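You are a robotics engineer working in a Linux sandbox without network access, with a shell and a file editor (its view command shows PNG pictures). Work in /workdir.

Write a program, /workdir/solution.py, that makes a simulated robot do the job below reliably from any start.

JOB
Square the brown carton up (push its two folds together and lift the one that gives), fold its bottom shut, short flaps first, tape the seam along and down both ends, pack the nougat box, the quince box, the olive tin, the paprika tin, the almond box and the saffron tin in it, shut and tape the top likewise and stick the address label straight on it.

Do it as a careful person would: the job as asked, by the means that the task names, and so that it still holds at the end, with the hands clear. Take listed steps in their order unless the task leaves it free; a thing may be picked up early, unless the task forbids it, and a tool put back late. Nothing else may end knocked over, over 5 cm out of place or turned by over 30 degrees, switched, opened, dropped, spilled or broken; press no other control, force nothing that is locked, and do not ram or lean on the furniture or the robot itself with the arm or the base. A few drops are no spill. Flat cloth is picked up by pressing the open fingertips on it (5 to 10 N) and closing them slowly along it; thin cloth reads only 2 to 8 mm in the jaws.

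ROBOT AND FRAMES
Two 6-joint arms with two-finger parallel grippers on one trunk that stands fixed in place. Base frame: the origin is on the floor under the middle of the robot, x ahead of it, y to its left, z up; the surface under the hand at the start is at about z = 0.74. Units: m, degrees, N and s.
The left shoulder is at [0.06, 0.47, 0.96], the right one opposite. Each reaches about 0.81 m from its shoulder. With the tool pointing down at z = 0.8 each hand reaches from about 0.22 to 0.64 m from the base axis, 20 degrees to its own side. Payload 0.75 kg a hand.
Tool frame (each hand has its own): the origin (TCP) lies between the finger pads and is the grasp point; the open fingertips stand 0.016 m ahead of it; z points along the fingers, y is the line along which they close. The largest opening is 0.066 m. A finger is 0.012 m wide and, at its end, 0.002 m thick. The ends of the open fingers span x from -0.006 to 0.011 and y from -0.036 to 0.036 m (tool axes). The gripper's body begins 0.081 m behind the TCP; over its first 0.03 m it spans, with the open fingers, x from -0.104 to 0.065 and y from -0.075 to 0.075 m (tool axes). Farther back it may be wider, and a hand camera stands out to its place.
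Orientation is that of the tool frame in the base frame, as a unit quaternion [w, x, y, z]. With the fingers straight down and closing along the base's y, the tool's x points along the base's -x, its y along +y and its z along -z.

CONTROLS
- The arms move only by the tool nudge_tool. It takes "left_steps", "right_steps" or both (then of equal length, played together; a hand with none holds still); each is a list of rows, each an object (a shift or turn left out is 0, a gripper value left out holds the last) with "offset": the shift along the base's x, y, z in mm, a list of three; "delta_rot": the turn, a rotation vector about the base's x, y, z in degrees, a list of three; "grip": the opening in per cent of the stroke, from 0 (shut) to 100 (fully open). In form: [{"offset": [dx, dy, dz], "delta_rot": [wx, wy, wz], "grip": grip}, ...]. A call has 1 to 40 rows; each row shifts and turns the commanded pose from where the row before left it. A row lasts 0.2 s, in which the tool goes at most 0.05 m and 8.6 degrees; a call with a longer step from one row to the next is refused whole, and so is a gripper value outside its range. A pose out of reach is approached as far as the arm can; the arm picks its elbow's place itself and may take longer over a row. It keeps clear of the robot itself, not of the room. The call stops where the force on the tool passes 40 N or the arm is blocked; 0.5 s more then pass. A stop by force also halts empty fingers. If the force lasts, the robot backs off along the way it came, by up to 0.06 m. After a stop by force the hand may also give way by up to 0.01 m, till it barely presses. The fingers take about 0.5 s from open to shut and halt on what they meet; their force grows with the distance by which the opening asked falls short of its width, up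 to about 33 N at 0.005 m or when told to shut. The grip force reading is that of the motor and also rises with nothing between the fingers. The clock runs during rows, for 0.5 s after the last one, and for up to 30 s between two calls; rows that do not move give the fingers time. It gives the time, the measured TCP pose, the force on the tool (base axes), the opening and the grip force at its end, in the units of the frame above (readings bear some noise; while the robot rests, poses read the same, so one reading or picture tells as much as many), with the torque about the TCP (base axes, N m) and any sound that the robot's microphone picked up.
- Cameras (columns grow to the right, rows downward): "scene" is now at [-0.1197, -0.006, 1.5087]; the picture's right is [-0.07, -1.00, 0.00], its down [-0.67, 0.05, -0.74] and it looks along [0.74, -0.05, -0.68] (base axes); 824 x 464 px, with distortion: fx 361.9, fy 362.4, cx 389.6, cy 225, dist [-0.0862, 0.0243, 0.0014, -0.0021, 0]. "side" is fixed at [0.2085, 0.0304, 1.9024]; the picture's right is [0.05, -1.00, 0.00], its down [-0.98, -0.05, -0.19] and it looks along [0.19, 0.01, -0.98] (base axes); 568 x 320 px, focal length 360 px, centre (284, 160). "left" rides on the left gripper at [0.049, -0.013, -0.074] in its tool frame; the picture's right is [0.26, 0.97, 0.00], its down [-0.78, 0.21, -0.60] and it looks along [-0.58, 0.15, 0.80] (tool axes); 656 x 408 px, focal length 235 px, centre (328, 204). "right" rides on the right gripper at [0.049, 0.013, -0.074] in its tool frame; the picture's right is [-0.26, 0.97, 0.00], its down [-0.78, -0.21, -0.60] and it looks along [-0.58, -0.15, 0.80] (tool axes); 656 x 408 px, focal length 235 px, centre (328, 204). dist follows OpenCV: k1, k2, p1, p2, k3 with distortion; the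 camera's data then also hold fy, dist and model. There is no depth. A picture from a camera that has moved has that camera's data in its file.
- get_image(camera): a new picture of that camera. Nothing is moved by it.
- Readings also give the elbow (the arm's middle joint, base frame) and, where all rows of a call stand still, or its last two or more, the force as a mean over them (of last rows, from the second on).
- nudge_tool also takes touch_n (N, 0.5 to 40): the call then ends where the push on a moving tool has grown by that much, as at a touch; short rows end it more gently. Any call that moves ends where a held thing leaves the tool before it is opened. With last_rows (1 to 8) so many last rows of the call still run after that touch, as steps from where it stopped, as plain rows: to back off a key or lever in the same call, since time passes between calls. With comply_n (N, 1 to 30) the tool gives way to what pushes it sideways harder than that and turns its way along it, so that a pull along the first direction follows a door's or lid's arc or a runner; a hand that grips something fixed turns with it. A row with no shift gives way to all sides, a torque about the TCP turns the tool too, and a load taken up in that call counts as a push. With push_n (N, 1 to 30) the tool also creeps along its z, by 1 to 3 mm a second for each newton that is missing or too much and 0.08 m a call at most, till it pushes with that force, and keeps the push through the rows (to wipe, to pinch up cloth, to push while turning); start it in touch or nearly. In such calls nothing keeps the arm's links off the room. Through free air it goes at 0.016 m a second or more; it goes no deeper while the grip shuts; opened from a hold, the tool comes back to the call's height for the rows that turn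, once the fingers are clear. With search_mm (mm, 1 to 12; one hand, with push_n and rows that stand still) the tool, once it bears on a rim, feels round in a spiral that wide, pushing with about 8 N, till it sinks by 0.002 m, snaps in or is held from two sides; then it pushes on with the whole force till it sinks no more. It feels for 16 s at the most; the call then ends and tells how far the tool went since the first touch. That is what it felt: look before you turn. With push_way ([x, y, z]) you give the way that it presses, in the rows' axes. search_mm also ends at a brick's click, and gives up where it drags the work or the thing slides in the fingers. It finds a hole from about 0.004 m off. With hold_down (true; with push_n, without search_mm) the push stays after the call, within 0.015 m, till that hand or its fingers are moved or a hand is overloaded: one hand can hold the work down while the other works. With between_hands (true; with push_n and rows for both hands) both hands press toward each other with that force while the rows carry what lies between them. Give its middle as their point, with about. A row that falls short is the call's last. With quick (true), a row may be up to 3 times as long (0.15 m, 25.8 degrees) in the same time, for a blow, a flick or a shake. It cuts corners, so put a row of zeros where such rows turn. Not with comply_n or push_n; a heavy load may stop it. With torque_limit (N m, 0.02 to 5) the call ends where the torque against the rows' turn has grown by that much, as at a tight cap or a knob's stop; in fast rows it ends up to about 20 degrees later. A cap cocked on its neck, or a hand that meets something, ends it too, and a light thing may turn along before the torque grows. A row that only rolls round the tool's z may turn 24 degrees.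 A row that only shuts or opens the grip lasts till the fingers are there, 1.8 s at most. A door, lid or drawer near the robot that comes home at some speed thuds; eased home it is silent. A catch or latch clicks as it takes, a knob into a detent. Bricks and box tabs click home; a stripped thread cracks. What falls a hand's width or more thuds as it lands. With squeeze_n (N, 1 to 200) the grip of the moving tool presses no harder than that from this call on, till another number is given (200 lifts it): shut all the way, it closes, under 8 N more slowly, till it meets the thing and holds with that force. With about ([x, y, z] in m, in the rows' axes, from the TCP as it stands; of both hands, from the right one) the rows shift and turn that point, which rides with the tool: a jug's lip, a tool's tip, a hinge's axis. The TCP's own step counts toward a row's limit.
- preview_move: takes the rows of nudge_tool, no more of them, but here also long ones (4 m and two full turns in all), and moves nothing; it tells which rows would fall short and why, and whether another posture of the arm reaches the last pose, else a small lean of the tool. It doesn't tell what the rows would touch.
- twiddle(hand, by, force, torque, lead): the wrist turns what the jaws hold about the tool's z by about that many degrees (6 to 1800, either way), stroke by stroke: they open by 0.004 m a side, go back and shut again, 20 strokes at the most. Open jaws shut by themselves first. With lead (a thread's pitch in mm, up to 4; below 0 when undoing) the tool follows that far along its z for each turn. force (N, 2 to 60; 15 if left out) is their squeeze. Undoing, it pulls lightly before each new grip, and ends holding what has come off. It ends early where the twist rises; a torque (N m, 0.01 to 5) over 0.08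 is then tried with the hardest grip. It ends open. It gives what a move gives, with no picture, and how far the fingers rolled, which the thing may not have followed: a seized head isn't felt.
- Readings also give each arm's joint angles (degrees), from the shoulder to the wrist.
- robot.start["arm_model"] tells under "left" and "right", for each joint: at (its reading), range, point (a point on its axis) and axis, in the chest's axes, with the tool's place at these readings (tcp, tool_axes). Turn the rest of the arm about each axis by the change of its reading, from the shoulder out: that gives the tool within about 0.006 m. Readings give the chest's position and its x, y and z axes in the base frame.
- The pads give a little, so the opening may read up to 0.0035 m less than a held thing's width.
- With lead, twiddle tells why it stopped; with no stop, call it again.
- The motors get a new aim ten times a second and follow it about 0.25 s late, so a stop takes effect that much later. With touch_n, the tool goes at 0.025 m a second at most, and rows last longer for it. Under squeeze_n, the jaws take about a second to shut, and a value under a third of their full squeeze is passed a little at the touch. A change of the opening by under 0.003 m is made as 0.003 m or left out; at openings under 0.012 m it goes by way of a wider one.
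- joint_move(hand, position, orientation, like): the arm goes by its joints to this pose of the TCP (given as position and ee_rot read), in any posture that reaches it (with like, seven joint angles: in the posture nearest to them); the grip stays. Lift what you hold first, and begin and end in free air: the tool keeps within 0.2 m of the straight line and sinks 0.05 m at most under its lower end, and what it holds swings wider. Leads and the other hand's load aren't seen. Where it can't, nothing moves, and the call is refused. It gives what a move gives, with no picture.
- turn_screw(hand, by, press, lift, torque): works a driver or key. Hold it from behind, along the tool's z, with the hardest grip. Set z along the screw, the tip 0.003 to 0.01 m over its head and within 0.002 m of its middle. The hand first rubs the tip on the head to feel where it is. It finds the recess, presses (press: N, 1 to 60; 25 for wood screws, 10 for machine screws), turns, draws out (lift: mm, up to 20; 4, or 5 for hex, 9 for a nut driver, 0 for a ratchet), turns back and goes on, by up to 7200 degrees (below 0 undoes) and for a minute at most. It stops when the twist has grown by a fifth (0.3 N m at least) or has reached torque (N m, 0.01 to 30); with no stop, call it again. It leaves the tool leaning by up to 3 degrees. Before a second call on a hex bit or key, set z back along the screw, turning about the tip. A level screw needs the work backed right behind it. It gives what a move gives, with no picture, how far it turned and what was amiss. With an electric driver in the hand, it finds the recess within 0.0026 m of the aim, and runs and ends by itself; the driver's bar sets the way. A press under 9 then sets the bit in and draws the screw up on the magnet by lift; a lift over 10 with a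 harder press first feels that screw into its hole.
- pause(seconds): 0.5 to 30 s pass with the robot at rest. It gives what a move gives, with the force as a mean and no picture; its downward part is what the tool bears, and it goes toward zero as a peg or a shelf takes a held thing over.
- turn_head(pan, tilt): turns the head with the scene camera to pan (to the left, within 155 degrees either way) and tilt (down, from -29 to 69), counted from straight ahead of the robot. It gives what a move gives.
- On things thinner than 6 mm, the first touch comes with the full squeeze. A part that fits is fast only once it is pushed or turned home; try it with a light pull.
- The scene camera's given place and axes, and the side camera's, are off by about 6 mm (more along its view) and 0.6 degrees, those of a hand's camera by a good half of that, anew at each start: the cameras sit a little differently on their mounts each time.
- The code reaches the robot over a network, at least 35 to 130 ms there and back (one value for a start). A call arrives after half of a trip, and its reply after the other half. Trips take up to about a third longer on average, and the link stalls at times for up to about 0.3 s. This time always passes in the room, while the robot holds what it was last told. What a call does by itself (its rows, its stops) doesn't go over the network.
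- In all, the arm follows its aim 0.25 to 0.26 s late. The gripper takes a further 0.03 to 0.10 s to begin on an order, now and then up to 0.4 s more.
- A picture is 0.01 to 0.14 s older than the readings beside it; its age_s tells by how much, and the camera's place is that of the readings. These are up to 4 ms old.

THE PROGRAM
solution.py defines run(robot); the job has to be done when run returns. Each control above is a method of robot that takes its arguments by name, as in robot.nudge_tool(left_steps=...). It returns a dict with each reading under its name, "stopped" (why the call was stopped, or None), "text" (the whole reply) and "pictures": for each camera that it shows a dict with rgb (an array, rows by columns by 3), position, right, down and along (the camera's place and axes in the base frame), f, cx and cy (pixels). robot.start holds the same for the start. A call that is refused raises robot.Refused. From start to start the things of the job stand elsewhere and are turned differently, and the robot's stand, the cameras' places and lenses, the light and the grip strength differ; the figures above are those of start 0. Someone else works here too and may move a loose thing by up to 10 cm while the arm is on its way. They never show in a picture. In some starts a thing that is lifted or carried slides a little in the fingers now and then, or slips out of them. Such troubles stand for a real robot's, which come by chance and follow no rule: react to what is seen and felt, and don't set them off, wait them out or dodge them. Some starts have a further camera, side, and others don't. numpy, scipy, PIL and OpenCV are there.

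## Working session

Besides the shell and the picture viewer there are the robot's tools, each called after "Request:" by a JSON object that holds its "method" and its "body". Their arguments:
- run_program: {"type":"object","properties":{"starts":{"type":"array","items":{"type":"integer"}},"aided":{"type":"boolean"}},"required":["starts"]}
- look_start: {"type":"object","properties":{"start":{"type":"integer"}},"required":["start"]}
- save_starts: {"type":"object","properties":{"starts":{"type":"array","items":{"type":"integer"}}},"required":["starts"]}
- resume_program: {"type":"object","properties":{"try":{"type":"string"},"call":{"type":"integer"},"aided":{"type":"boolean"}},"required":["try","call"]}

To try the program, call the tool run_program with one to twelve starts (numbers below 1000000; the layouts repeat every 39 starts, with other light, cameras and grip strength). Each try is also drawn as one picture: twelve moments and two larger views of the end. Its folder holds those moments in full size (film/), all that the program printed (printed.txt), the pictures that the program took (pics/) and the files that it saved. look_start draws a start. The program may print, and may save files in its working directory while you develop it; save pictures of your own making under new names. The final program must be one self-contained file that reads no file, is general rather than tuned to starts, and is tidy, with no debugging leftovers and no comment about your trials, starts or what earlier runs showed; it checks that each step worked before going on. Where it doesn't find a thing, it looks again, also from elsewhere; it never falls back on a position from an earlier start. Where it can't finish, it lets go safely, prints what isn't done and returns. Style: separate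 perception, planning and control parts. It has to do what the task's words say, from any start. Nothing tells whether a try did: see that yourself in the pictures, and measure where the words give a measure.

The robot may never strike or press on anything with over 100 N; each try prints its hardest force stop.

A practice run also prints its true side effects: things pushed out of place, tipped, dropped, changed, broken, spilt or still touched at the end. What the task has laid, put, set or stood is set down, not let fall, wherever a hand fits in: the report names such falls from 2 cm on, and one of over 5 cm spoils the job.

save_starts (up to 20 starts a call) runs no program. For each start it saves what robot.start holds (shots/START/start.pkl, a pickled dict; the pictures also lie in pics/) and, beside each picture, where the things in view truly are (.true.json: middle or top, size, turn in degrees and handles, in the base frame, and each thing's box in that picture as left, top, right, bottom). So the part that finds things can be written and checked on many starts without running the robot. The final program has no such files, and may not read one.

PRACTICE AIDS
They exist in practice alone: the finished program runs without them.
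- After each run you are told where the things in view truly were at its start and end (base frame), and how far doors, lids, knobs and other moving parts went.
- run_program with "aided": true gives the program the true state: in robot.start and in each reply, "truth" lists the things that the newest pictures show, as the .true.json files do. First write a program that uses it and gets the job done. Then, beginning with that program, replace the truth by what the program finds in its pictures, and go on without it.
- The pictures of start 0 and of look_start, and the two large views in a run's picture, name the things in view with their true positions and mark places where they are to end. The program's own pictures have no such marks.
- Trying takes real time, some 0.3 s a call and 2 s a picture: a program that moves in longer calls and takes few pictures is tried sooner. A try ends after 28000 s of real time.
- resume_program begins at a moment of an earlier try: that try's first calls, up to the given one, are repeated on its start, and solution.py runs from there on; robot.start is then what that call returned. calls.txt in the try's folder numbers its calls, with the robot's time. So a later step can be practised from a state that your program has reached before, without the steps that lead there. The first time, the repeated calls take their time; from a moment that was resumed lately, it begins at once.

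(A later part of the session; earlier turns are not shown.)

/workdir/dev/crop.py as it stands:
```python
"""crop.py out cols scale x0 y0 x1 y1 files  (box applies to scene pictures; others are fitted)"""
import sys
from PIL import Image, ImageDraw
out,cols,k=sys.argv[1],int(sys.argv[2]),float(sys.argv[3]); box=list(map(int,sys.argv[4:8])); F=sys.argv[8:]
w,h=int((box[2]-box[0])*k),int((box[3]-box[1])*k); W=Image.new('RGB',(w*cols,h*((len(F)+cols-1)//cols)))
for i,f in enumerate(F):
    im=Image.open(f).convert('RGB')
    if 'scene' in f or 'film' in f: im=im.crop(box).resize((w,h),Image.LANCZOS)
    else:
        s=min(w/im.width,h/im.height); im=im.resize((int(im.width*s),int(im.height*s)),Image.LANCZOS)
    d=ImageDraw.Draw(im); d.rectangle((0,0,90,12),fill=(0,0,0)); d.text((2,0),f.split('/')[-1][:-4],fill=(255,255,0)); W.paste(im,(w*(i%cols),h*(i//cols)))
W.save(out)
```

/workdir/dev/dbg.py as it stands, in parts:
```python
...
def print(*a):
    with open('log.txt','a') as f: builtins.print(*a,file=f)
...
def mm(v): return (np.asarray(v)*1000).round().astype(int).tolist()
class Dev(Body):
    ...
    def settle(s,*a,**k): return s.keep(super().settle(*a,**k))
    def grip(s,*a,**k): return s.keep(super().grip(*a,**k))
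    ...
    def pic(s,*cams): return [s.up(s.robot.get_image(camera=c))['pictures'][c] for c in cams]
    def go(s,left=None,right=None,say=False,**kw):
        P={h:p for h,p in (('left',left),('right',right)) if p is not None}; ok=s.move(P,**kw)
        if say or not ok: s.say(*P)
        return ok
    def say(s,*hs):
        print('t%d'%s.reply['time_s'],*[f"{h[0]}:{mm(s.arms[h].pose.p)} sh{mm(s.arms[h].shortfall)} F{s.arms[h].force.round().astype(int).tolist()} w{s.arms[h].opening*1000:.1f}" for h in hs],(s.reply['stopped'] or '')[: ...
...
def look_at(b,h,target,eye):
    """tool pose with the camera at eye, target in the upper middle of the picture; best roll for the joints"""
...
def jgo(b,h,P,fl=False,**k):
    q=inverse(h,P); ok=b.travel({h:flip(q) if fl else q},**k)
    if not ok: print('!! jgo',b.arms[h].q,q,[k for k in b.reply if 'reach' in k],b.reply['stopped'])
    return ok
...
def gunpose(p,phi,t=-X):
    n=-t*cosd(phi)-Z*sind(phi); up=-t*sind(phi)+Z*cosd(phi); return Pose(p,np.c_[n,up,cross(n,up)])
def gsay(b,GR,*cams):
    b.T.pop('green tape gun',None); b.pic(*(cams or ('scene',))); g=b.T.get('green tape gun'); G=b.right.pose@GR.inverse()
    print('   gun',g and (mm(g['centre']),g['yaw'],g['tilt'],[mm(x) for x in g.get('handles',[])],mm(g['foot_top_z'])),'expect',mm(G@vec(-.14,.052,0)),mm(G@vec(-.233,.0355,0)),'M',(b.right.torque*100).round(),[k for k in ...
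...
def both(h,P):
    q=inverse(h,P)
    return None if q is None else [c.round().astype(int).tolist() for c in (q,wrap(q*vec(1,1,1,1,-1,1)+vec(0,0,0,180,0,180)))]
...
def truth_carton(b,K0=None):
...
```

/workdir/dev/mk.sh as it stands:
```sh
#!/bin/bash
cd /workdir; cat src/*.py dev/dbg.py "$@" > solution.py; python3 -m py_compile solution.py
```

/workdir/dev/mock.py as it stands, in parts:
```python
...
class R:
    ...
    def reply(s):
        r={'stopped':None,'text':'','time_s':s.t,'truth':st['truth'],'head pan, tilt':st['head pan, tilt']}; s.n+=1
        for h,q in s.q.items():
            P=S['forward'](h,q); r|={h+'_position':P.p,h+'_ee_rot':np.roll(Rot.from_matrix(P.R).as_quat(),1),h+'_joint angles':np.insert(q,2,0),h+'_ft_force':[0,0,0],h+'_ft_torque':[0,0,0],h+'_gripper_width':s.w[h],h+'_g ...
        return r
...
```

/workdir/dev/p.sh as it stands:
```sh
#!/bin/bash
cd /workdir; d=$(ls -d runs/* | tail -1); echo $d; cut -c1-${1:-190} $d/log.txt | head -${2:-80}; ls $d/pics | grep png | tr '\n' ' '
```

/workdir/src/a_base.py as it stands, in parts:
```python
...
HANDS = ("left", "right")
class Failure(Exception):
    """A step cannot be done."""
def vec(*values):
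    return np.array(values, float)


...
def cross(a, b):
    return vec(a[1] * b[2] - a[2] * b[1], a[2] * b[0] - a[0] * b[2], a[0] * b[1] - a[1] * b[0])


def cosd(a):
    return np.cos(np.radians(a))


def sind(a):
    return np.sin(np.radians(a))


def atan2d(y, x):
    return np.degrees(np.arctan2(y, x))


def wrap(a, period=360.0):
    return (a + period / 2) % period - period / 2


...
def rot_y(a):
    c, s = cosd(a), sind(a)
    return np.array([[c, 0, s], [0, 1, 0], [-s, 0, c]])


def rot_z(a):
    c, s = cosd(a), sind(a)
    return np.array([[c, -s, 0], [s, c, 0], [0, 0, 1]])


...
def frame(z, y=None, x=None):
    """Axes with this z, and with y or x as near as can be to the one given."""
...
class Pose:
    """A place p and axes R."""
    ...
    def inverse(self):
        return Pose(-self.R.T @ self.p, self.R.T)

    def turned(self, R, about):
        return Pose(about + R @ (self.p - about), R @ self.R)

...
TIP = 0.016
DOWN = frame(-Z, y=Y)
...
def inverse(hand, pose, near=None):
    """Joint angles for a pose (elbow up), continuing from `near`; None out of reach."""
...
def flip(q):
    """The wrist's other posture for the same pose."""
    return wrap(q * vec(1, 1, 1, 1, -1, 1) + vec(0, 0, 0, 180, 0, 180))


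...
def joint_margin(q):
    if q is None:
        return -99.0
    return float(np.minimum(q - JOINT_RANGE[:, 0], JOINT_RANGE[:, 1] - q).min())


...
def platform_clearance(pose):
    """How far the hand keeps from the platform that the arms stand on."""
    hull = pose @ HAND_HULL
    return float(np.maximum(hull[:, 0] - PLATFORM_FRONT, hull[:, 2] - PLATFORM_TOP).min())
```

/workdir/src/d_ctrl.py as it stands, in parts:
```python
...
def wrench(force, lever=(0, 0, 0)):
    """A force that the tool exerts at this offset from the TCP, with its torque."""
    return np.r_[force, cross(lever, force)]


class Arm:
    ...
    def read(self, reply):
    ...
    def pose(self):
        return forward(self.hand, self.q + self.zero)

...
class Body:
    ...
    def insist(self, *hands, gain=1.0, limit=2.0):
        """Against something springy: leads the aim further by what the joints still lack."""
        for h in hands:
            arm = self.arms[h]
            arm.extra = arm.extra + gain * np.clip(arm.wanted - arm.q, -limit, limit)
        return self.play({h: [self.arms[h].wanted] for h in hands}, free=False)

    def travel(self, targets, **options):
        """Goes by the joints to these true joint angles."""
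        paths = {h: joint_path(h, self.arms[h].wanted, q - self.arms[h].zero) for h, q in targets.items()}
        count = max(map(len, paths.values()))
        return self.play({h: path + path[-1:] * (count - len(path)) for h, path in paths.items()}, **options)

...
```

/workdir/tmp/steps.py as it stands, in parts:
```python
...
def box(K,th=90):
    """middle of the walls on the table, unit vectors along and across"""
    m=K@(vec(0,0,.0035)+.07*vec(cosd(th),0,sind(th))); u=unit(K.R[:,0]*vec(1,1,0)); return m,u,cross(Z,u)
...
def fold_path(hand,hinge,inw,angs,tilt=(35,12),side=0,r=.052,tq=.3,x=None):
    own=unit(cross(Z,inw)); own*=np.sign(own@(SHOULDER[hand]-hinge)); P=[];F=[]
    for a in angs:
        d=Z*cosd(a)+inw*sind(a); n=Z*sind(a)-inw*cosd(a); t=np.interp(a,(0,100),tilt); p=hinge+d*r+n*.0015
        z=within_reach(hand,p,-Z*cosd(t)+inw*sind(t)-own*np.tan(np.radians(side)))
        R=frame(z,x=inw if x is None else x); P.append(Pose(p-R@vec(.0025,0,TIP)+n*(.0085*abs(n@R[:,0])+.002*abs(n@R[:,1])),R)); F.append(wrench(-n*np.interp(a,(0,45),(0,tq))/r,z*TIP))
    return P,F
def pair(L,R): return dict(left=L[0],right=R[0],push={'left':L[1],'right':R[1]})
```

```bash
cd /workdir && dev/p.sh | grep -v png
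```

```text
runs/046_start17
   K mid [392, 2, 859] u -89 v [-0.0, -0.0, -1.0] th 88.8 lb:74 rb:76 err 1 8
t159 l:[392, 91, 909] sh[-3, -2, 1] F[0, -5, 6] w29.9 r:[395, -88, 906] sh[-1, 3, 4] F[0, 4, 6] w30.4  
   K mid [392, 1, 859] u -89 v [0.0, 0.0, -1.0] th 89.3 lb:132 rb:136 err 1 8
   K mid [392, 1, 859] u -89 v [-0.0, -0.0, -1.0] th 89.2 lb:75 rb:77 err 1 8
t163 l:[391, 91, 907] sh[-1, -2, 3] F[1, -6, 7] w29.9 r:[393, -88, 905] sh[0, 3, 5] F[0, 4, 5] w30.4  
   K mid [392, 1, 859] u -89 v [0.0, 0.0, -1.0] th 89.3 lb:140 rb:137 err 1 8
   K mid [392, 1, 859] u -89 v [0.0, 0.0, -1.0] th 89.3 lb:84 rb:82 err 1 8
t178 l:[392, 90, 905] sh[-3, -1, 5] F[0, -4, 4] w29.9 r:[395, -88, 906] sh[-1, 3, 4] F[-1, 4, 5] w30.4  
   K mid [393, 1, 859] u -89 v [-0.0, -0.0, -1.0] th 89.2 lb:138 rb:137 err 1 8
   K mid [392, 1, 859] u -89 v [0.0, 0.0, -1.0] th 89.2 lb:84 rb:82 err 1 8
   K mid [392, 1, 859] u -89 v [0.0, 0.0, -1.0] th 89.2 lb:84 rb:82 err 1 8
```

```bash
cd /workdir && tail -1 runs/046_start17/calls.txt && cat > tmp/e.py <<'E'
def run(robot):
    b=Dev(robot); K,th,fl=truth_carton(b); m,u,w=box(K,th); w=w*np.sign(w[0]); u=u*np.sign(u[1])
    G=Pose(m+Z*.105-w*.0715,frame(-Z,y=w)); G=G if G.R[1,0]>0 else Pose(G.p,G.R@rot_z(180))
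    b.go(G+Z*.05,Pose([.36,-.25,1.0],DOWN),grip={'left':.03}); b.go(left=G); b.grip('left',0)
    turn=wrap(15-atan2d(u[1],u[0]),180); shift=(vec(.375,-.02,0)-m)*vec(1,1,0)
    b.go(left=[G.turned(rot_z(turn*s),m)+shift*s+Z*.002 for s in np.linspace(0,1,9)],step=.015,free=False,say=True); b.grip('left',.03); b.go(left=b.left.goal+Z*.05)
    K,th,fl=truth_carton(b); m,u,w=box(K,th); w=w*np.sign(w[1]); u=u*np.sign(u[0])
    def paths(A,tq=.3): return pair(*[fold_path(h,m+Z*.049+s*w*.0715,-s*w,A,(45,35),0,.052,tq,x=s*w) for h,s in (('left',1),('right',-1))])
    p=paths([0]); L,R=p['left'][0],p['right'][0]; print(both('left',L),both('right',R))
    b.travel({h:inverse(h,P) for h,P in (('left',L+w*.04+Z*.05),('right',R-w*.04+Z*.05))},grip={h:.03 for h in HANDS}); b.go(L+w*.015,R-w*.015); b.settle(*HANDS)
    for A in ((0,10),(20,),(35,),(50,),(70,),(90,)):
        ok=b.go(**paths(A),step=.008,free=False,say=True); K,th,fl=truth_carton(b)
        if not ok or max(a for n,a in fl.items() if 'front bot' in n or 'back bot' in n)<A[-1]-25: break
    b.insist(*HANDS); b.say(*HANDS); truth_carton(b); b.pic('left')
E
dev/mk.sh tmp/steps.py tmp/e.py && python3 dev/mock.py 17 ".39,0,-89,-1" 046 2>&1| tail -1 | cut -c1-150; head -5 /tmp/mock/log.txt
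```

```text
153 232.6 s get_image
<run_path>.Failure: the left arm does not reach [0.4 0.1 1. ]
   K mid [390, 0, 859] u -89 v [0.0, 0.0, -1.0] th 90  err 0 12
```

```bash
cd /workdir && cat >> tmp/steps.py <<'E'
def solve(hand,poses,flipped=False):
    q=inverse(hand,poses[0])
    if q is None: return -99,None
    q=q0=flip(q) if flipped else q; margin=99
    for P in poses:
        q=inverse(hand,P,q)
        if q is None: return -99,None
        margin=min(margin,joint_margin(q),abs(q[4])-10,q[2]-25,platform_clearance(P)*1000)
    return margin,q0
def choose(b,hand,options,flips=(False,)):
    R=[(min(mg,15)-.01*np.abs(q-b.arms[hand].q).max(),i,q,mg) for i,P in enumerate(options) for f in flips for mg,q in [solve(hand,P,f)] if q is not None]
    if not R: raise Failure('no way')
    s,i,q,mg=max(R,key=lambda r:r[0]); print('choose',hand,i,q.round(),round(mg)); return options[i],q
def rolled(P,a=180): return [Pose(p.p,p.R@rot_z(a)) for p in P]
E
python3 - <<'E'
s=open('/workdir/tmp/e.py').read()
a=s.index("    G=Pose(m+Z*.105"); b=s.index("    K,th,fl=truth_carton(b); m,u,w=box(K,th); w=w*np.sign(w[1])")
s=s[:a]+'''    G=Pose(m+Z*.105-w*.0715,frame(-Z,y=w))
    turn=wrap(15-atan2d(u[1],u[0]),180); shift=(vec(.375,-.02,0)-m)*vec(1,1,0)
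    P=[G+Z*.04,G]+[G.turned(rot_z(turn*s),m)+shift*s+Z*.002 for s in np.linspace(0,1,9)]; P,q=choose(b,'left',[P,rolled(P)])
    b.go(b.left.goal+Z*.05,Pose([.36,-.25,1.0],DOWN)); b.travel({'left':q},grip={'left':.03}); b.go(left=P[1]); b.grip('left',0)
    b.go(left=P[2:],step=.015,free=False,say=True); b.grip('left',.03); b.go(left=b.left.goal+Z*.04)
'''+s[b:]
open('/workdir/tmp/e.py','w').write(s)
E
dev/mk.sh tmp/steps.py tmp/e.py && python3 dev/mock.py 17 ".39,0,-89,-1" 046 2>&1| tail -1 | cut -c1-150; head -5 /tmp/mock/log.txt; python3 dev/mock.py 17 ".375,-.02,-165,-1" 046 2>&1| tail -1 | cut -c1-150; head -5 /tmp/mock/log.txt
```

```text
TypeError: unsupported operand type(s) for -: 'NoneType' and 'float'
   K mid [390, 0, 859] u -89 v [0.0, 0.0, -1.0] th 90  err 0 12
choose left 1 [ 61.  41.  37.  -0. 101. 152.] 12
t10 l:[362, 49, 960] sh[-5, 0, 6] F[0, 0, 0] w0.0  
   K mid [390, 0, 859] u -89 v [0.0, 0.0, -1.0] th 90  err 0 12
[[36, 45, 46, 41, 75, -153], [36, 45, 46, -139, -75, 27]] [[78, 27, 80, -47, 69, 93], [78, 27, 80, 133, -69, -87]]
mock ok 17 calls 23 s hull {} []
   K mid [375, -20, 859] u -165 v [0.0, -0.0, -1.0] th 90  err 0 12
choose left 1 [55. 34. 51. -0. 95. 70.] 26
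t10 l:[357, 47, 975] sh[0, 2, -9] F[0, 0, 0] w0.0  
   K mid [375, -20, 859] u -165 v [0.0, -0.0, -1.0] th 90  err 0 12
[[46, 8, 108, 44, 29, -61], [46, 8, 108, -136, -29, 119]] [[31, 20, 91, 49, 64, -94], [31, 20, 91, -131, -64, 86]]
```

Request:
{"method": "resume_program", "body": {"try": "046_start17", "call": 153, "aided": true}}

```text
start 17: the program ran to its end; ended at 263 s after 38 calls; force stops 0; side effects: parcel back bottom is still touched; parcel front bottom is still touched; picture: runs/047_start17/film.png
truly, at the start (base frame, m): brown carton middle [0.406, 0.068, 0.742], turned -90.0 degrees; nougat box middle [0.415, 0.449, 0.762], turned 79.0 degrees; brown carton inside top [0.363, 0.068, 0.813], turned -90.0 degrees; quince box middle [0.484, 0.383, 0.767], turned 79.0 degrees; olive tin middle [0.503, 0.485, 0.765], turned 79.0 degrees; paprika tin middle [0.56, 0.358, 0.77], turned 79.0 degrees; almond box middle [0.582, 0.469, 0.768], turned 79.0 degrees; saffron tin middle [0.634, 0.401, 0.762], turned 79.0 degrees; address label middle [0.437, -0.415, 0.815], turned -90.0 degrees; brown carton back bottom flap middle [0.322, -0.072, 0.751], turned to 0.0 degrees (shut 90.0, open 0.0); brown carton front bottom flap middle [0.322, 0.068, 0.742], turned to 0.0 degrees (shut 90.0, open 0.0); brown carton left bottom flap middle [0.326, 0.103, 0.748], turned to 0.0 degrees (shut 90.0, open 0.0); brown carton back wall middle [0.405, -0.072, 0.751], turned to 178.0 degrees (shut 90.0, open 0.0); brown carton left wall middle [0.406, 0.103, 0.748], turned to 2.0 degrees (shut 90.0, open 0.0); goods board middle [0.513, 0.43, 0.745], turned 79.0 degrees; brown carton back top flap middle [0.489, -0.072, 0.751], turned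 to 0.0 degrees (shut 90.0, open 0.0)
truly, at the end (base frame, m): brown carton middle [0.36, 0.048, 0.859], turned -165.0 degrees; nougat box middle [0.415, 0.449, 0.762], turned 79.0 degrees; brown carton inside top [0.379, -0.021, 0.901], turned -165.0 degrees; quince box middle [0.484, 0.383, 0.767], turned 79.0 degrees; olive tin middle [0.503, 0.485, 0.765], turned 79.0 degrees; paprika tin middle [0.56, 0.358, 0.77], turned 79.0 degrees; almond box middle [0.582, 0.469, 0.768], turned 79.0 degrees; saffron tin middle [0.634, 0.401, 0.762], turned 79.0 degrees; address label middle [0.437, -0.415, 0.815], turned -90.0 degrees; brown carton front bottom flap middle [0.369, 0.014, 0.907], turned to 90.3 degrees (shut 90.0, open 0.0); brown carton back bottom flap middle [0.387, -0.056, 0.907], turned to 90.3 degrees (shut 90.0, open 0.0); brown carton left bottom flap middle [0.447, -0.002, 0.903], turned to 90.0 degrees (shut 90.0, open 0.0); brown carton back wall middle [0.396, -0.091, 0.859], turned to 90.6 degrees (shut 90.0, open 0.0); brown carton right bottom flap middle [0.309, -0.04, 0.903], turned to 90.0 degrees (shut 90.0, open 0.0); brown carton right wall middle [0.275, -0.049, 0.859], turned to 89.4 degrees (shut 90.0, open 0.0); brown carton front top flap middle [0.36, 0.048, 0.775], turned to 0.1 degrees (shut 90.0, open 0.0)
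truly, parts that move: brown carton back bottom flap turns from 90 (shut) to 0 (open) degrees: 0 at the start, -0.5 to 90.3 on the way, 90.3 at the end; brown carton front bottom flap turns from 90 (shut) to 0 (open) degrees: 0 at the start, -0.7 to 90.3 on the way, 90.3 at the end; brown carton left bottom flap turns from 90 (shut) to 0 (open) degrees: 0 at the start, 0 to 140.1 on the way, 90 at the end; brown carton back wall turns from 90 (shut) to 0 (open) degrees: 178 at the start, 90.6 to 178 on the way, 90.6 at the end; brown carton left wall turns from 90 (shut) to 0 (open) degrees: 2 at the start, 2 to 89.4 on the way, 89.4 at the end; brown carton back top flap turns from 90 (shut) to 0 (open) degrees: 0 at the start, 0 to 0 on the way, 0 at the end; brown carton right bottom flap turns from 90 (shut) to 0 (open) degrees: 76.4 at the start, 76.4 to 137.2 on the way, 90 at the end; brown carton right wall turns from 90 (shut) to 0 (open) degrees: 88.8 at the start, 87.8 to 89.4 on the way, 89.4 at the end
```

```bash
cd /workdir && dev/p.sh | grep -v png
```

```text
runs/047_start17
   K mid [392, 1, 859] u -89 v [0.0, 0.0, -1.0] th 89.2 lb:84 rb:82 err 1 8
choose left 1 [ 61.  42.  37.  -0. 101. 152.] 12
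t244 l:[358, 50, 965] sh[-1, -1, 1] F[-2, 2, 1] w2.3  
   K mid [378, -19, 859] u -165 v [0.0, -0.0, -1.0] th 88.7 lb:84 rb:81 err 1 8
[[46, 8, 108, 43, 29, -60], [46, 8, 108, -137, -29, 120]] [[31, 21, 90, 49, 65, -94], [31, 21, 90, -131, -65, 86]]
t255 l:[358, 57, 971] sh[-1, -1, 2] F[-3, 6, 0] w30.4 r:[404, -99, 973] sh[-5, 4, 0] F[-2, -4, 0] w30.4  
   K mid [379, -20, 859] u -164 v [0.0, 0.0, -1.0] th 87.8 bb:5 fb:6 lb:84 rb:82 err 1 8
t256 l:[361, 48, 971] sh[-2, -2, 1] F[-4, 8, 2] w30.4 r:[403, -92, 971] sh[-8, 7, 1] F[-2, -8, 2] w30.4  
   K mid [378, -21, 859] u -165 v [0.0, 0.0, -1.0] th 88.5 bb:11 fb:15 lb:84 rb:82 err 1 8
t257 l:[365, 36, 965] sh[-2, -4, 1] F[-6, 14, 6] w30.4 r:[407, -83, 965] sh[-15, 12, 1] F[0, -13, 4] w30.4  
   K mid [379, -21, 859] u -165 v [-0.0, 0.0, -1.0] th 89.4 bb:22 fb:30 lb:84 rb:83 err 1 8
t259 l:[368, 22, 953] sh[-1, -2, 3] F[-4, 9, 4] w30.4 r:[401, -65, 955] sh[-12, 6, 1] F[3, -5, 5] w29.9  
   K mid [378, -20, 859] u -165 v [0.0, 0.0, -1.0] th 89.4 bb:45 fb:51 lb:87 rb:86 err 1 8
t260 l:[370, 14, 941] sh[-1, -2, 3] F[-2, 7, 5] w30.4 r:[399, -57, 944] sh[-13, 7, 0] F[3, -4, 6] w29.9  
   K mid [378, -20, 859] u -165 v [0.0, -0.0, -1.0] th 89.4 bb:65 fb:72 lb:88 rb:88 err 1 8
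t261 l:[371, 9, 927] sh[-1, -3, 2] F[-4, 7, 8] w30.4 r:[398, -53, 928] sh[-13, 7, 0] F[1, -4, 8] w29.9  
   K mid [378, -21, 859] u -165 v [0.0, -0.0, -1.0] th 89.4 bb:90 fb:90 lb:90 rb:90 err 1 8
t262 l:[372, 9, 927] sh[-1, -2, 2] F[-4, 8, 7] w30.4 r:[398, -52, 928] sh[-13, 7, 1] F[7, -3, 9] w29.9  
   K mid [378, -21, 859] u -165 v [0.0, -0.0, -1.0] th 89.4 bb:90 fb:90 lb:90 rb:90 err 1 8
```

```bash
cd /workdir && tail -1 runs/047_start17/calls.txt && grep -h "r:" runs/031_start17/log.txt | head -4 && cat >> tmp/steps.py <<'E'
GR=Pose(vec(-.178,.0355,-.004),rot_y(-42)@DOWN)
def seam(b):
    K,th,fl=truth_carton(b); m,u,w=box(K,th); t=-u*np.sign(u[0]); return m+Z*.0505,t,cross(t,Z)
def hold_pose(top,t,left,s=.06,off=0.,skew=30,lean=40):
    d=left*cosd(skew)+t*sind(skew); R=frame(-Z*cosd(lean)-d*sind(lean),x=-Z)
    return Pose(top+t*s+left*off-R@vec(.011,0,TIP),R)
def take_gun(b):
    G=Pose(vec(.424,-.265,.769),rot_z(0))@Pose(vec(.14,-.052,0),np.eye(3)); P=G@GR; back=-P.R[:,2]
    jgo(b,'right',P+back*0.06+Z*.1,True); b.go(right=[P+back*0.06,P+back*0.03],grip={'right':0.036}); b.go(right=P); b.settle('right'); print(b.grip('right',0))
    b.go(right=P+Z*0.2,step=0.02,free=False,say=True)
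E
cat > tmp/e.py <<'E'
def run(robot):
    b=Dev(robot); top,t,left=seam(b); print(mm(top),t,left)
    b.go(b.left.goal+Z*.08+left*.05,b.right.goal+Z*.08-left*.05,push={h:0*Z for h in HANDS},step=.015); top,t,left=seam(b)
    H=hold_pose(top,t,left); print(both('left',H))
    b.go(right=b.right.goal-Y*.1); jgo(b,'left',H+Z*.08,grip={'left':.066}); b.go(left=H+Z*.055); b.settle('left')
    b.go(left=[H+Z*.03,H],push={'left':[-Z*6,wrench(-Z*18,H.R[:,2]*TIP)]},step=.008,free=False,say=True); seam(b); b.pic('left')
    take_gun(b)
    p=top-t*.135-Z*.04
    for phi in (45,60): print(phi,[ (both('right',gunpose(top+t*s+Z*z,phi,t)@GR) or [0])[0] for s,z in ((-.135,-.04),(-.12,.02),(0,.012),(.12,.012),(.12,-.04))])
    jgo(b,'right',gunpose(p+Z*.09,60,t)@GR,free=False); b.say('right'); gsay(b,GR,'scene','left')
E
dev/mk.sh tmp/steps.py tmp/e.py && python3 dev/mock.py 17 ".378,-.02,-165,-1" 047 2>&1| tail -1 | cut -c1-150; cat /tmp/mock/log.txt | cut -c1-200
```

```text
191 262.6 s get_image
t22 r:[343, -283, 810] sh[3, 2, -1] F[0, 0, 1] w35.9  
t34 r:[390, -44, 937] sh[2, 2, 9] F[1, 0, -2] w21.8  
t35 r:[391, -44, 919] sh[1, 1, 6] F[-2, 1, -1] w21.8  
t36 r:[391, -42, 916] sh[0, 0, -1] F[0, -1, 4] w21.8  
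mock ok 18 calls 28 s hull {} []
   K mid [378, -20, 859] u -165 v [0.0, -0.0, -1.0] th 90  err 0 12
[378, -20, 910] [-1.  -0.3 -0. ] [-0.3  1.   0. ]
   K mid [378, -20, 859] u -165 v [0.0, -0.0, -1.0] th 90  err 0 12
[[68, 24, 92, -30, 30, 44], [68, 24, 92, 150, -30, -136]]
t10 l:[312, -19, 869] sh[7, -15, 60] F[0, 0, 0] w66.0  
   K mid [378, -20, 859] u -165 v [0.0, -0.0, -1.0] th 90  err 0 12
0.0
t22 r:[416, -271, 1002] sh[-30, -10, -37] F[0, 0, 0] w0.0  
45 [[45, 16, 96, 72, 26, 43], [46, 11, 93, 55, 29, 62], [57, -7, 116, 54, 17, 67], [77, -21, 129, -24, 11, 152], [77, -16, 136, -110, 5, -121]]
60 [[41, 26, 73, 48, 45, 78], [41, 22, 68, 42, 51, 88], [50, 2, 98, 42, 38, 87], [64, -15, 116, 29, 29, 107], [64, -12, 124, 42, 20, 92]]
t28 r:[478, 16, 1166] sh[-27, -12, -35] F[0, 0, 0] w0.0  
   gun ([424, -265, 769], 0.0, 0, [], [0, 0]) expect [513, 12, 1143] [448, 15, 1213] M [0. 0. 0.] []
```

```bash
cd /workdir && cat >> tmp/steps.py <<'E'
def gun_move(b,stops,t,**k):
    """stops: (roller's centre, force it exerts, phi)"""
    G=[gunpose(p,phi,t) for p,f,phi in stops]; P=[g@GR for g in G]
    F=[wrench(Z*2.8,g@vec(-.12,.052,0)-p.p)+wrench(s[1],g.p-p.p) for g,p,s in zip(G,P,stops)]
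    ok=b.go(right=P,push={'right':F},**{'step':.008,'free':False,**k}); a=b.right; r=(a.pose@GR.inverse()).p
    print('t%d roller'%b.reply['time_s'],mm(r),'sh',mm(G[-1].p-r),'F',a.force.round().astype(int).tolist(),'M',(a.torque*100).round().astype(int).tolist(),'w%.1f'%(a.opening*1000),'Lsh',mm(b.left.shortfall),b.reply.get('sound') or ''); return ok
E
cat >> tmp/e.py <<'E'
    wall=top-t*(.108+.012)-Z*.04
    gun_move(b,[(wall-t*.015+Z*.09,0*t,60),(wall-t*.015,0*t,60)],t,step=.02,free=True); b.settle('right'); gsay(b,GR,'scene','left')
    gun_move(b,[(wall,0*t,60),(wall,t*3,60)],t); gsay(b,GR,'scene','left')
    gun_move(b,[(wall+Z*.035,t*3,60)],t); gsay(b,GR,'scene','left')
    gun_move(b,[(top-t*.108+(-t*cosd(a)+Z*sind(a))*.012,(t*cosd(a)*2-Z*sind(a)*4),60) for a in (0,30,60,90)],t); gsay(b,GR,'scene','left')
    gun_move(b,[(top-t*.04+Z*.012,-Z*4,60)],t); gsay(b,GR,'scene','left'); seam(b)
E
dev/mk.sh tmp/steps.py tmp/e.py && python3 dev/mock.py 17 ".378,-.02,-165,-1" 047 2>&1| tail -1 | cut -c1-150
```

```text
mock ok 26 calls 38 s hull {} []
```

Request:
{"method": "resume_program", "body": {"try": "047_start17", "call": 191, "aided": true}}

```text
start 17: the program ran to its end; ended at 306 s after 46 calls; force stops 1, the hardest at 40 N; side effects: pc gun is still touched; parcel right is still touched; picture: runs/048_start17/film.png
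truly, at the start (base frame, m): brown carton middle [0.406, 0.068, 0.742], turned -90.0 degrees; nougat box middle [0.415, 0.449, 0.762], turned 79.0 degrees; brown carton inside top [0.363, 0.068, 0.813], turned -90.0 degrees; quince box middle [0.484, 0.383, 0.767], turned 79.0 degrees; olive tin middle [0.503, 0.485, 0.765], turned 79.0 degrees; paprika tin middle [0.56, 0.358, 0.77], turned 79.0 degrees; almond box middle [0.582, 0.469, 0.768], turned 79.0 degrees; saffron tin middle [0.634, 0.401, 0.762], turned 79.0 degrees; address label middle [0.437, -0.415, 0.815], turned -90.0 degrees; brown carton back bottom flap middle [0.322, -0.072, 0.751], turned to 0.0 degrees (shut 90.0, open 0.0); brown carton front bottom flap middle [0.322, 0.068, 0.742], turned to 0.0 degrees (shut 90.0, open 0.0); brown carton left bottom flap middle [0.326, 0.103, 0.748], turned to 0.0 degrees (shut 90.0, open 0.0); brown carton back wall middle [0.405, -0.072, 0.751], turned to 178.0 degrees (shut 90.0, open 0.0); brown carton left wall middle [0.406, 0.103, 0.748], turned to 2.0 degrees (shut 90.0, open 0.0); goods board middle [0.513, 0.43, 0.745], turned 79.0 degrees; brown carton back top flap middle [0.489, -0.072, 0.751], turned to 0.0 degrees (shut 90.0, open 0.0)
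truly, at the end (base frame, m): brown carton middle [0.277, 0.02, 0.859], turned -163.0 degrees; nougat box middle [0.415, 0.449, 0.762], turned 79.0 degrees; brown carton inside top [0.298, -0.049, 0.901], turned -163.0 degrees; quince box middle [0.484, 0.383, 0.767], turned 79.0 degrees; olive tin middle [0.503, 0.485, 0.765], turned 79.0 degrees; paprika tin middle [0.56, 0.358, 0.77], turned 79.0 degrees; almond box middle [0.582, 0.469, 0.768], turned 79.0 degrees; saffron tin middle [0.634, 0.401, 0.762], turned 79.0 degrees; address label middle [0.437, -0.415, 0.815], turned -90.0 degrees; brown carton front bottom flap middle [0.284, -0.005, 0.931], turned to 47.3 degrees (shut 90.0, open 0.0); brown carton back bottom flap middle [0.308, -0.093, 0.931], turned to 47.1 degrees (shut 90.0, open 0.0); green tape gun middle [0.39, -0.023, 1.053], turned 2.0 degrees; brown carton left bottom flap middle [0.364, -0.028, 0.905], turned to 87.6 degrees (shut 90.0, open 0.0); brown carton right bottom flap middle [0.228, -0.07, 0.905], turned to 87.5 degrees (shut 90.0, open 0.0); brown carton back wall middle [0.316, -0.118, 0.859], turned to 91.3 degrees (shut 90.0, open 0.0); brown carton right wall middle [0.194, -0.08, 0.859], turned to 88.7 degrees (shut 90.0, open 0.0)
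truly, parts that move: brown carton back bottom flap turns from 90 (shut) to 0 (open) degrees: 0 at the start, -0.5 to 90.3 on the way, 47.1 at the end; brown carton front bottom flap turns from 90 (shut) to 0 (open) degrees: 0 at the start, -0.7 to 90.3 on the way, 47.3 at the end; brown carton left bottom flap turns from 90 (shut) to 0 (open) degrees: 0 at the start, 0 to 90 on the way, 87.6 at the end; brown carton back wall turns from 90 (shut) to 0 (open) degrees: 178 at the start, 90.6 to 178 on the way, 91.3 at the end; brown carton left wall turns from 90 (shut) to 0 (open) degrees: 2 at the start, 2 to 89.4 on the way, 87.2 at the end; brown carton back top flap turns from 90 (shut) to 0 (open) degrees: 0 at the start, 0 to 0 on the way, 0 at the end; brown carton right bottom flap turns from 90 (shut) to 0 (open) degrees: 82 at the start, 81.9 to 90 on the way, 87.5 at the end; brown carton right wall turns from 90 (shut) to 0 (open) degrees: 89.2 at the start, 87.2 to 89.4 on the way, 88.7 at the end
```

```bash
cd /workdir && dev/p.sh
```

```text
runs/048_start17
   K mid [378, -21, 859] u -165 v [0.0, -0.0, -1.0] th 89.4 bb:90 fb:90 lb:90 rb:90 err 1 9
[378, -21, 909] [-1.  -0.3  0. ] [-0.3  1.   0. ]
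   K mid [368, -16, 859] u -166 v [0.0, 0.0, -1.0] th 87.2 bb:47 fb:47 ft:1 lb:88 rb:88 err 1 9
[[69, 22, 94, -30, 29, 45], [69, 22, 94, 150, -29, -135]]
t274 l:[307, -41, 968] sh[1, 12, -39] F[0, 3, 36] w64.0  
   K mid [371, -29, 858] u -166 v [-0.0, 0.01, -1.0] th 87.3 bb:50 fb:50 lb:88 rb:88 err 1 8
t280 r:[344, -283, 891] sh[0, 0, 0] F[-1, -1, -2] w36.4 stopped in row 3 (left hand): the force on the tool passed its limit at 40 N (the readings 
0.0218
t288 r:[385, -284, 959] sh[1, 2, 6] F[0, 1, -6] w21.8  
45 [[46, 15, 98, 72, 23, 43], [48, 9, 94, 53, 26, 65], [60, -7, 116, 46, 14, 76], [81, -19, 128, -42, 13, 172], [81, -15, 135, -100, 9, -129]]
60 [[42, 24, 76, 47, 43, 79], [43, 20, 71, 41, 49, 89], [52, 1, 99, 40, 36, 91], [68, -15, 116, 22, 27, 115], [68, -12, 123, 34, 18, 102]]
t294 r:[442, 6, 1121] sh[0, 0, 10] F[-4, -5, -7] w21.8  
   gun ([478, 5, 1095], 4.0, 86, [[416, -2, 1167]], [929, 1261]) expect [475, 10, 1096] [416, -4, 1169] M [ 1. 15. -5.] []
t296 roller [499, 14, 868] sh [0, 2, 1] F [0, 0, -3] M [-3, 22, 0] w21.8 Lsh [0, 13, -42] 
   gun ([477, 5, 1020], 6.0, 86, [[415, -3, 1091]], [855, 1185]) expect [475, 10, 1021] [416, -5, 1093] M [-5. 14. -2.] []
t300 roller [473, 18, 864] sh [11, -6, 5] F [5, 4, -4] M [-3, 6, -1] w21.8 Lsh [1, 13, -41] 
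   gun ([454, 6, 1010], 6.0, 87, [[393, -2, 1082]], [844, 1176]) expect [451, 12, 1012] [393, -4, 1085] M [-3.  6. -1.] []
t301 roller [470, 17, 897] sh [14, -4, 7] F [1, 2, -7] M [0, 17, 1] w21.8 Lsh [1, 13, -41] 
   gun ([452, 6, 1044], 5.0, 86, [[392, -2, 1117]], [878, 1210]) expect [450, 11, 1045] [393, -4, 1119] M [ 0. 17.  1.] []
t303 roller [466, 5, 902] sh [6, 4, 19] F [4, 4, -3] M [-4, 25, 2] w21.8 Lsh [1, 13, -41] 
   gun ([448, -3, 1049], 3.0, 85, [[388, -9, 1122]], [883, 1216]) expect [446, 3, 1050] [389, -10, 1124] M [-4. 25.  2.] []
t305 roller [409, -14, 906] sh [-2, 8, 15] F [7, 6, -3] M [-11, 27, 0] w21.8 Lsh [6, 16, -41] 
   gun ([390, -23, 1053], 2.0, 85, [[329, -28, 1126]], [887, 1219]) expect [387, -17, 1054] [330, -29, 1128] M [-11.  27.   0.] []
   K mid [296, -49, 859] u -163 v [0.0, -0.0, -1.0] th 88.7 bb:47 fb:47 lb:87 rb:87 err 1 7
226_left.png 227_side.png 228_scene.png 230_side.png 231_scene.png 239_side.png 240_scene.png 241_left.png 252_scene.png 253_left.png 258_scene.png 259_left.png 261_scene.png 262_left.png 264_scene.png 265_left.png 267_scene.png 268_left.png 270_scene.png 271_left.png 272_side.png 273_scene.png 
```

```bash
cd /workdir && P=runs/048_start17/pics; python3 dev/crop.py tmp/a.png 3 1.6 200 0 520 230 $P/258_scene.png $P/264_scene.png $P/273_scene.png $P/259_left.png $P/265_left.png $P/272_side.png
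```

```text
(no output)
```

View /workdir/tmp/a.png

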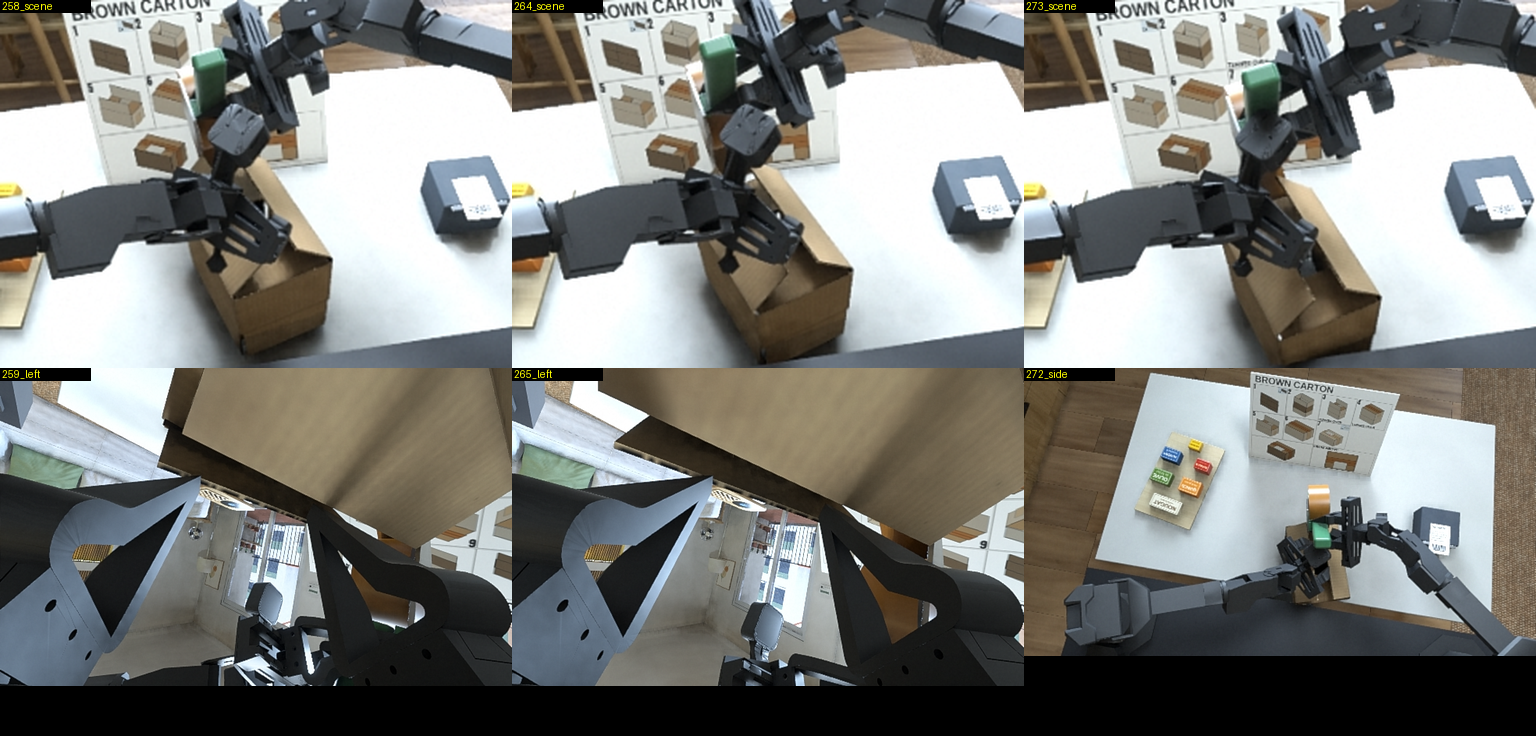

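```bash
cd /workdir && python3 - <<'E'
s=open('/workdir/tmp/e.py').read()
a=s.index("    b.go(b.left.goal+Z*.08"); b=s.index("    take_gun(b)")
s=s[:a]+'''    H=hold_pose(top,t,left,.06,0,35,42); print(both('left',H)); r=.0715-.033*sind(35)
    arc=lambda a: left*r*(1-sind(a))+Z*r*cosd(a)
    b.go(left=[b.left.goal+arc(70),b.left.goal+arc(45),b.left.goal+arc(20)+Z*.02],push={'left':0*Z},step=.012)
    jgo(b,'left',H+arc(35)+Z*.02,grip={'left':.066}); b.go(left=H+arc(38)); b.settle('left')
    A=(50,60,70,80,90); b.go(left=[H+arc(a) for a in A],push={'left':[wrench((-Z*sind(a)-left*cosd(a))*(a-45)/45*6,H.R[:,2]*TIP) for a in A]},step=.008,free=False,say=True); seam(b)
    b.go(left=H,push={'left':wrench(-Z*17,H.R[:,2]*TIP)},free=False,say=True)
    b.go(right=[b.right.goal,b.right.goal+Z*.05-left*.04,b.right.goal+Z*.08-left*.12],push={'right':0*Z},step=.015); b.say('left'); top,t,left=seam(b); b.pic('left')
'''+s[b:]
s=s.replace("    for phi in (45,60): print(phi,[ (both('right',gunpose(top+t*s+Z*z,phi,t)@GR) or [0])[0] for s,z in ((-.135,-.04),(-.12,.02),(0,.012),(.12,.012),(.12,-.04))])\n","").replace("b.say('right'); gsay(b,GR,'scene','left')","")
s=s.replace("gsay(b,GR,'scene','left')","gsay(b,GR,'side')").replace("gsay(b,GR,'side'); seam(b)","gsay(b,GR,'left'); seam(b)")
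open('/workdir/tmp/e.py','w').write(s)
E
dev/mk.sh tmp/steps.py tmp/e.py && python3 dev/mock.py 17 ".378,-.02,-165,-1" 047 2>&1| tail -1 | cut -c1-150
```

```text
mock ok 27 calls 42 s hull {} []
```

Request:
{"method": "resume_program", "body": {"try": "047_start17", "call": 191, "aided": true}}

```text
start 17: the program ran to its end; ended at 307 s after 37 calls; force stops 0; side effects: pc gun is still touched; parcel back bottom is still touched; parcel front bottom is still touched; picture: runs/049_start17/film.png
truly, at the start (base frame, m): brown carton middle [0.406, 0.068, 0.742], turned -90.0 degrees; nougat box middle [0.415, 0.449, 0.762], turned 79.0 degrees; brown carton inside top [0.363, 0.068, 0.813], turned -90.0 degrees; quince box middle [0.484, 0.383, 0.767], turned 79.0 degrees; olive tin middle [0.503, 0.485, 0.765], turned 79.0 degrees; paprika tin middle [0.56, 0.358, 0.77], turned 79.0 degrees; almond box middle [0.582, 0.469, 0.768], turned 79.0 degrees; saffron tin middle [0.634, 0.401, 0.762], turned 79.0 degrees; address label middle [0.437, -0.415, 0.815], turned -90.0 degrees; brown carton back bottom flap middle [0.322, -0.072, 0.751], turned to 0.0 degrees (shut 90.0, open 0.0); brown carton front bottom flap middle [0.322, 0.068, 0.742], turned to 0.0 degrees (shut 90.0, open 0.0); brown carton left bottom flap middle [0.326, 0.103, 0.748], turned to 0.0 degrees (shut 90.0, open 0.0); brown carton back wall middle [0.405, -0.072, 0.751], turned to 178.0 degrees (shut 90.0, open 0.0); brown carton left wall middle [0.406, 0.103, 0.748], turned to 2.0 degrees (shut 90.0, open 0.0); goods board middle [0.513, 0.43, 0.745], turned 79.0 degrees; brown carton back top flap middle [0.489, -0.072, 0.751], turned to 0.0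 degrees (shut 90.0, open 0.0)
truly, at the end (base frame, m): brown carton middle [0.347, 0.059, 0.859], turned -164.0 degrees; nougat box middle [0.415, 0.449, 0.762], turned 79.0 degrees; brown carton inside top [0.367, -0.01, 0.901], turned -164.0 degrees; quince box middle [0.484, 0.383, 0.767], turned 79.0 degrees; olive tin middle [0.503, 0.485, 0.765], turned 79.0 degrees; paprika tin middle [0.56, 0.358, 0.77], turned 79.0 degrees; almond box middle [0.582, 0.469, 0.768], turned 79.0 degrees; saffron tin middle [0.634, 0.401, 0.762], turned 79.0 degrees; address label middle [0.437, -0.415, 0.815], turned -90.0 degrees; brown carton right bottom flap middle [0.297, -0.032, 0.903], turned to 90.0 degrees (shut 90.0, open 0.0); brown carton back bottom flap middle [0.371, -0.046, 0.907], turned to 90.3 degrees (shut 90.0, open 0.0); green tape gun middle [0.388, -0.003, 1.066], turned 16.0 degrees; brown carton front bottom flap middle [0.357, 0.025, 0.907], turned to 90.3 degrees (shut 90.0, open 0.0); brown carton right wall middle [0.262, -0.041, 0.859], turned to 87.3 degrees (shut 90.0, open 0.0); brown carton back wall middle [0.382, -0.08, 0.859], turned to 92.7 degrees (shut 90.0, open 0.0); brown carton left bottom flap middle [0.432, 0.011, 0.903], turned to 90.0 degrees (shut 90.0, open 0.0)
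truly, parts that move: brown carton back bottom flap turns from 90 (shut) to 0 (open) degrees: 0 at the start, 0 to 90.3 on the way, 90.3 at the end; brown carton front bottom flap turns from 90 (shut) to 0 (open) degrees: 0 at the start, 0 to 90.3 on the way, 90.3 at the end; brown carton left bottom flap turns from 90 (shut) to 0 (open) degrees: 0 at the start, 0 to 90 on the way, 90 at the end; brown carton back wall turns from 90 (shut) to 0 (open) degrees: 178 at the start, 90.6 to 178 on the way, 92.7 at the end; brown carton left wall turns from 90 (shut) to 0 (open) degrees: 2 at the start, 2 to 2 on the way, 2 at the end; brown carton back top flap turns from 90 (shut) to 0 (open) degrees: 0 at the start, 0 to 0 on the way, 0 at the end; brown carton right bottom flap turns from 90 (shut) to 0 (open) degrees: 90 at the start, 90 to 90 on the way, 90 at the end; brown carton right wall turns from 90 (shut) to 0 (open) degrees: 89.4 at the start, 87.2 to 89.4 on the way, 87.3 at the end
```

```bash
cd /workdir && dev/p.sh
```

```text
runs/049_start17
   K mid [378, -21, 859] u -165 v [-0.0, -0.0, -1.0] th 89.4 bb:90 fb:90 lb:90 rb:90 err 1 8
[378, -21, 909] [-1.  -0.3  0. ] [-0.3  1.   0. ]
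[[70, 24, 92, -39, 32, 57], [70, 24, 92, 141, -32, -123]]
t271 l:[318, -35, 927] sh[0, 0, 2] F[0, 3, 9] w66.0  
   K mid [364, -10, 858] u -163 v [-0.0, 0.0, -1.0] th 87.2 bb:90 fb:90 lb:90 rb:90 err 1 8
t273 l:[319, -35, 926] sh[-1, -1, 2] F[1, 0, 20] w66.0  
t276 l:[318, -35, 926] sh[0, 0, 2] F[1, 1, 19] w66.0  
   K mid [364, -10, 859] u -163 v [-0.0, 0.0, -1.0] th 87.2 bb:90 fb:90 lb:90 rb:90 err 1 8
0.0218
t289 r:[381, -283, 956] sh[5, 2, 9] F[0, 1, -6] w21.8  
t297 roller [493, 26, 864] sh [1, 3, 5] F [0, 0, -3] M [-13, 24, 4] w21.8 Lsh [0, -1, 3] 
   gun ([471, 26, 1013], 15.0, 89, [[411, 10, 1085]], [848, 1177]) expect [470, 22, 1016] [412, 4, 1089] M [-9. 22.  3.] []
t300 roller [486, 21, 869] sh [-7, 3, 0] F [9, 5, -2] M [8, -49, -14] w21.8 Lsh [0, 0, 2] 
   gun ([464, 17, 1012], 13.0, 89, [[403, 2, 1084]], [848, 1176]) expect [462, 13, 1016] [403, -3, 1088] M [  8. -49. -14.] []
t302 roller [473, 26, 900] sh [6, -1, 4] F [3, 2, -6] M [4, -15, -5] w21.8 Lsh [0, 0, 2] 
   gun ([453, 23, 1044], 14.0, 89, [[394, 7, 1117]], [880, 1209]) expect [452, 19, 1048] [395, 2, 1121] M [  4. -15.  -5.] []
t303 roller [474, 14, 911] sh [-6, 7, 10] F [7, 5, -3] M [19, -38, 2] w21.8 Lsh [0, 0, 2] 
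   gun ([452, 13, 1055], 12.0, 88, [[391, -1, 1126]], [890, 1219]) expect [450, 9, 1058] [392, -6, 1131] M [ 19. -38.   2.] []
t306 roller [409, 2, 922] sh [-6, 0, -1] F [8, 10, 2] M [4, -12, 2] w22.1 Lsh [0, 0, 2] 
   gun ([388, -3, 1066], 16.0, 91, [[325, -21, 1135]], [904, 1229]) expect [385, -7, 1069] [327, -24, 1142] M [  4. -12.   2.] []
   K mid [365, -10, 859] u -163 v [-0.0, -0.0, -1.0] th 87.3 bb:90 fb:90 rb:90 err 1 7
227_left.png 228_side.png 229_scene.png 235_side.png 236_scene.png 239_side.png 240_scene.png 241_left.png 255_side.png 257_side.png 259_side.png 261_side.png 263_left.png 264_side.png 265_scene.png 
```

```bash
cd /workdir && P=runs/049_start17/pics; python3 - <<'E'
from PIL import Image
P='/workdir/runs/049_start17/pics/'
W=Image.new('RGB',(1316,440)); W.paste(Image.open(P+'263_left.png'),(0,0)); W.paste(Image.open(P+'265_scene.png').crop((240,0,460,146)).resize((660,440),Image.LANCZOS),(656,0)); W.save('/workdir/tmp/a.png')
E
```

```text
(no output)
```

View /workdir/tmp/a.png

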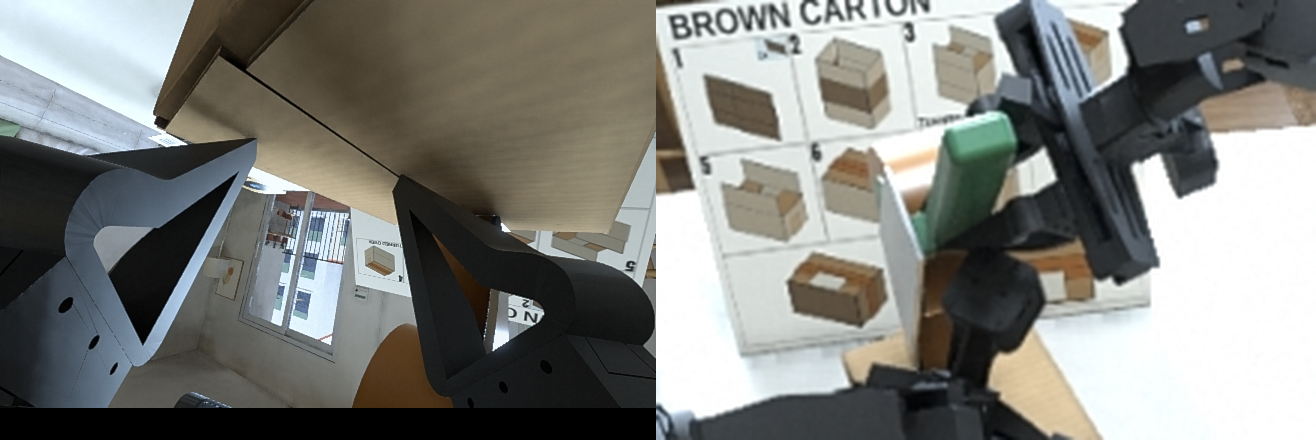

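```bash
cd /workdir && tail -1 runs/049_start17/calls.txt && cat > tmp/e.py <<'E'
def run(robot):
    b=Dev(robot); top,t,left=seam(b)
    b.go(left=[b.left.goal,b.left.goal+Z*.02+left*.1],push={'left':0*Z}); seam(b)
    P=look_at(b,'left',top-t*.09-Z*.01,vec(.51,.19,.96)); jgo(b,'left',P+Y*.03); b.go(left=P); b.pic('left')
    gun_move(b,[(top+t*.03+Z*.012,-Z*4,60)],t); gsay(b,GR,'left'); seam(b); print(list(b.T))
E
dev/mk.sh tmp/steps.py tmp/e.py && python3 dev/mock.py 17 ".365,-.01,-163,-1" 049 2>&1| tail -1 | cut -c1-150
```

```text
228 306.7 s get_image
mock ok 5 calls 10 s hull {} []
```

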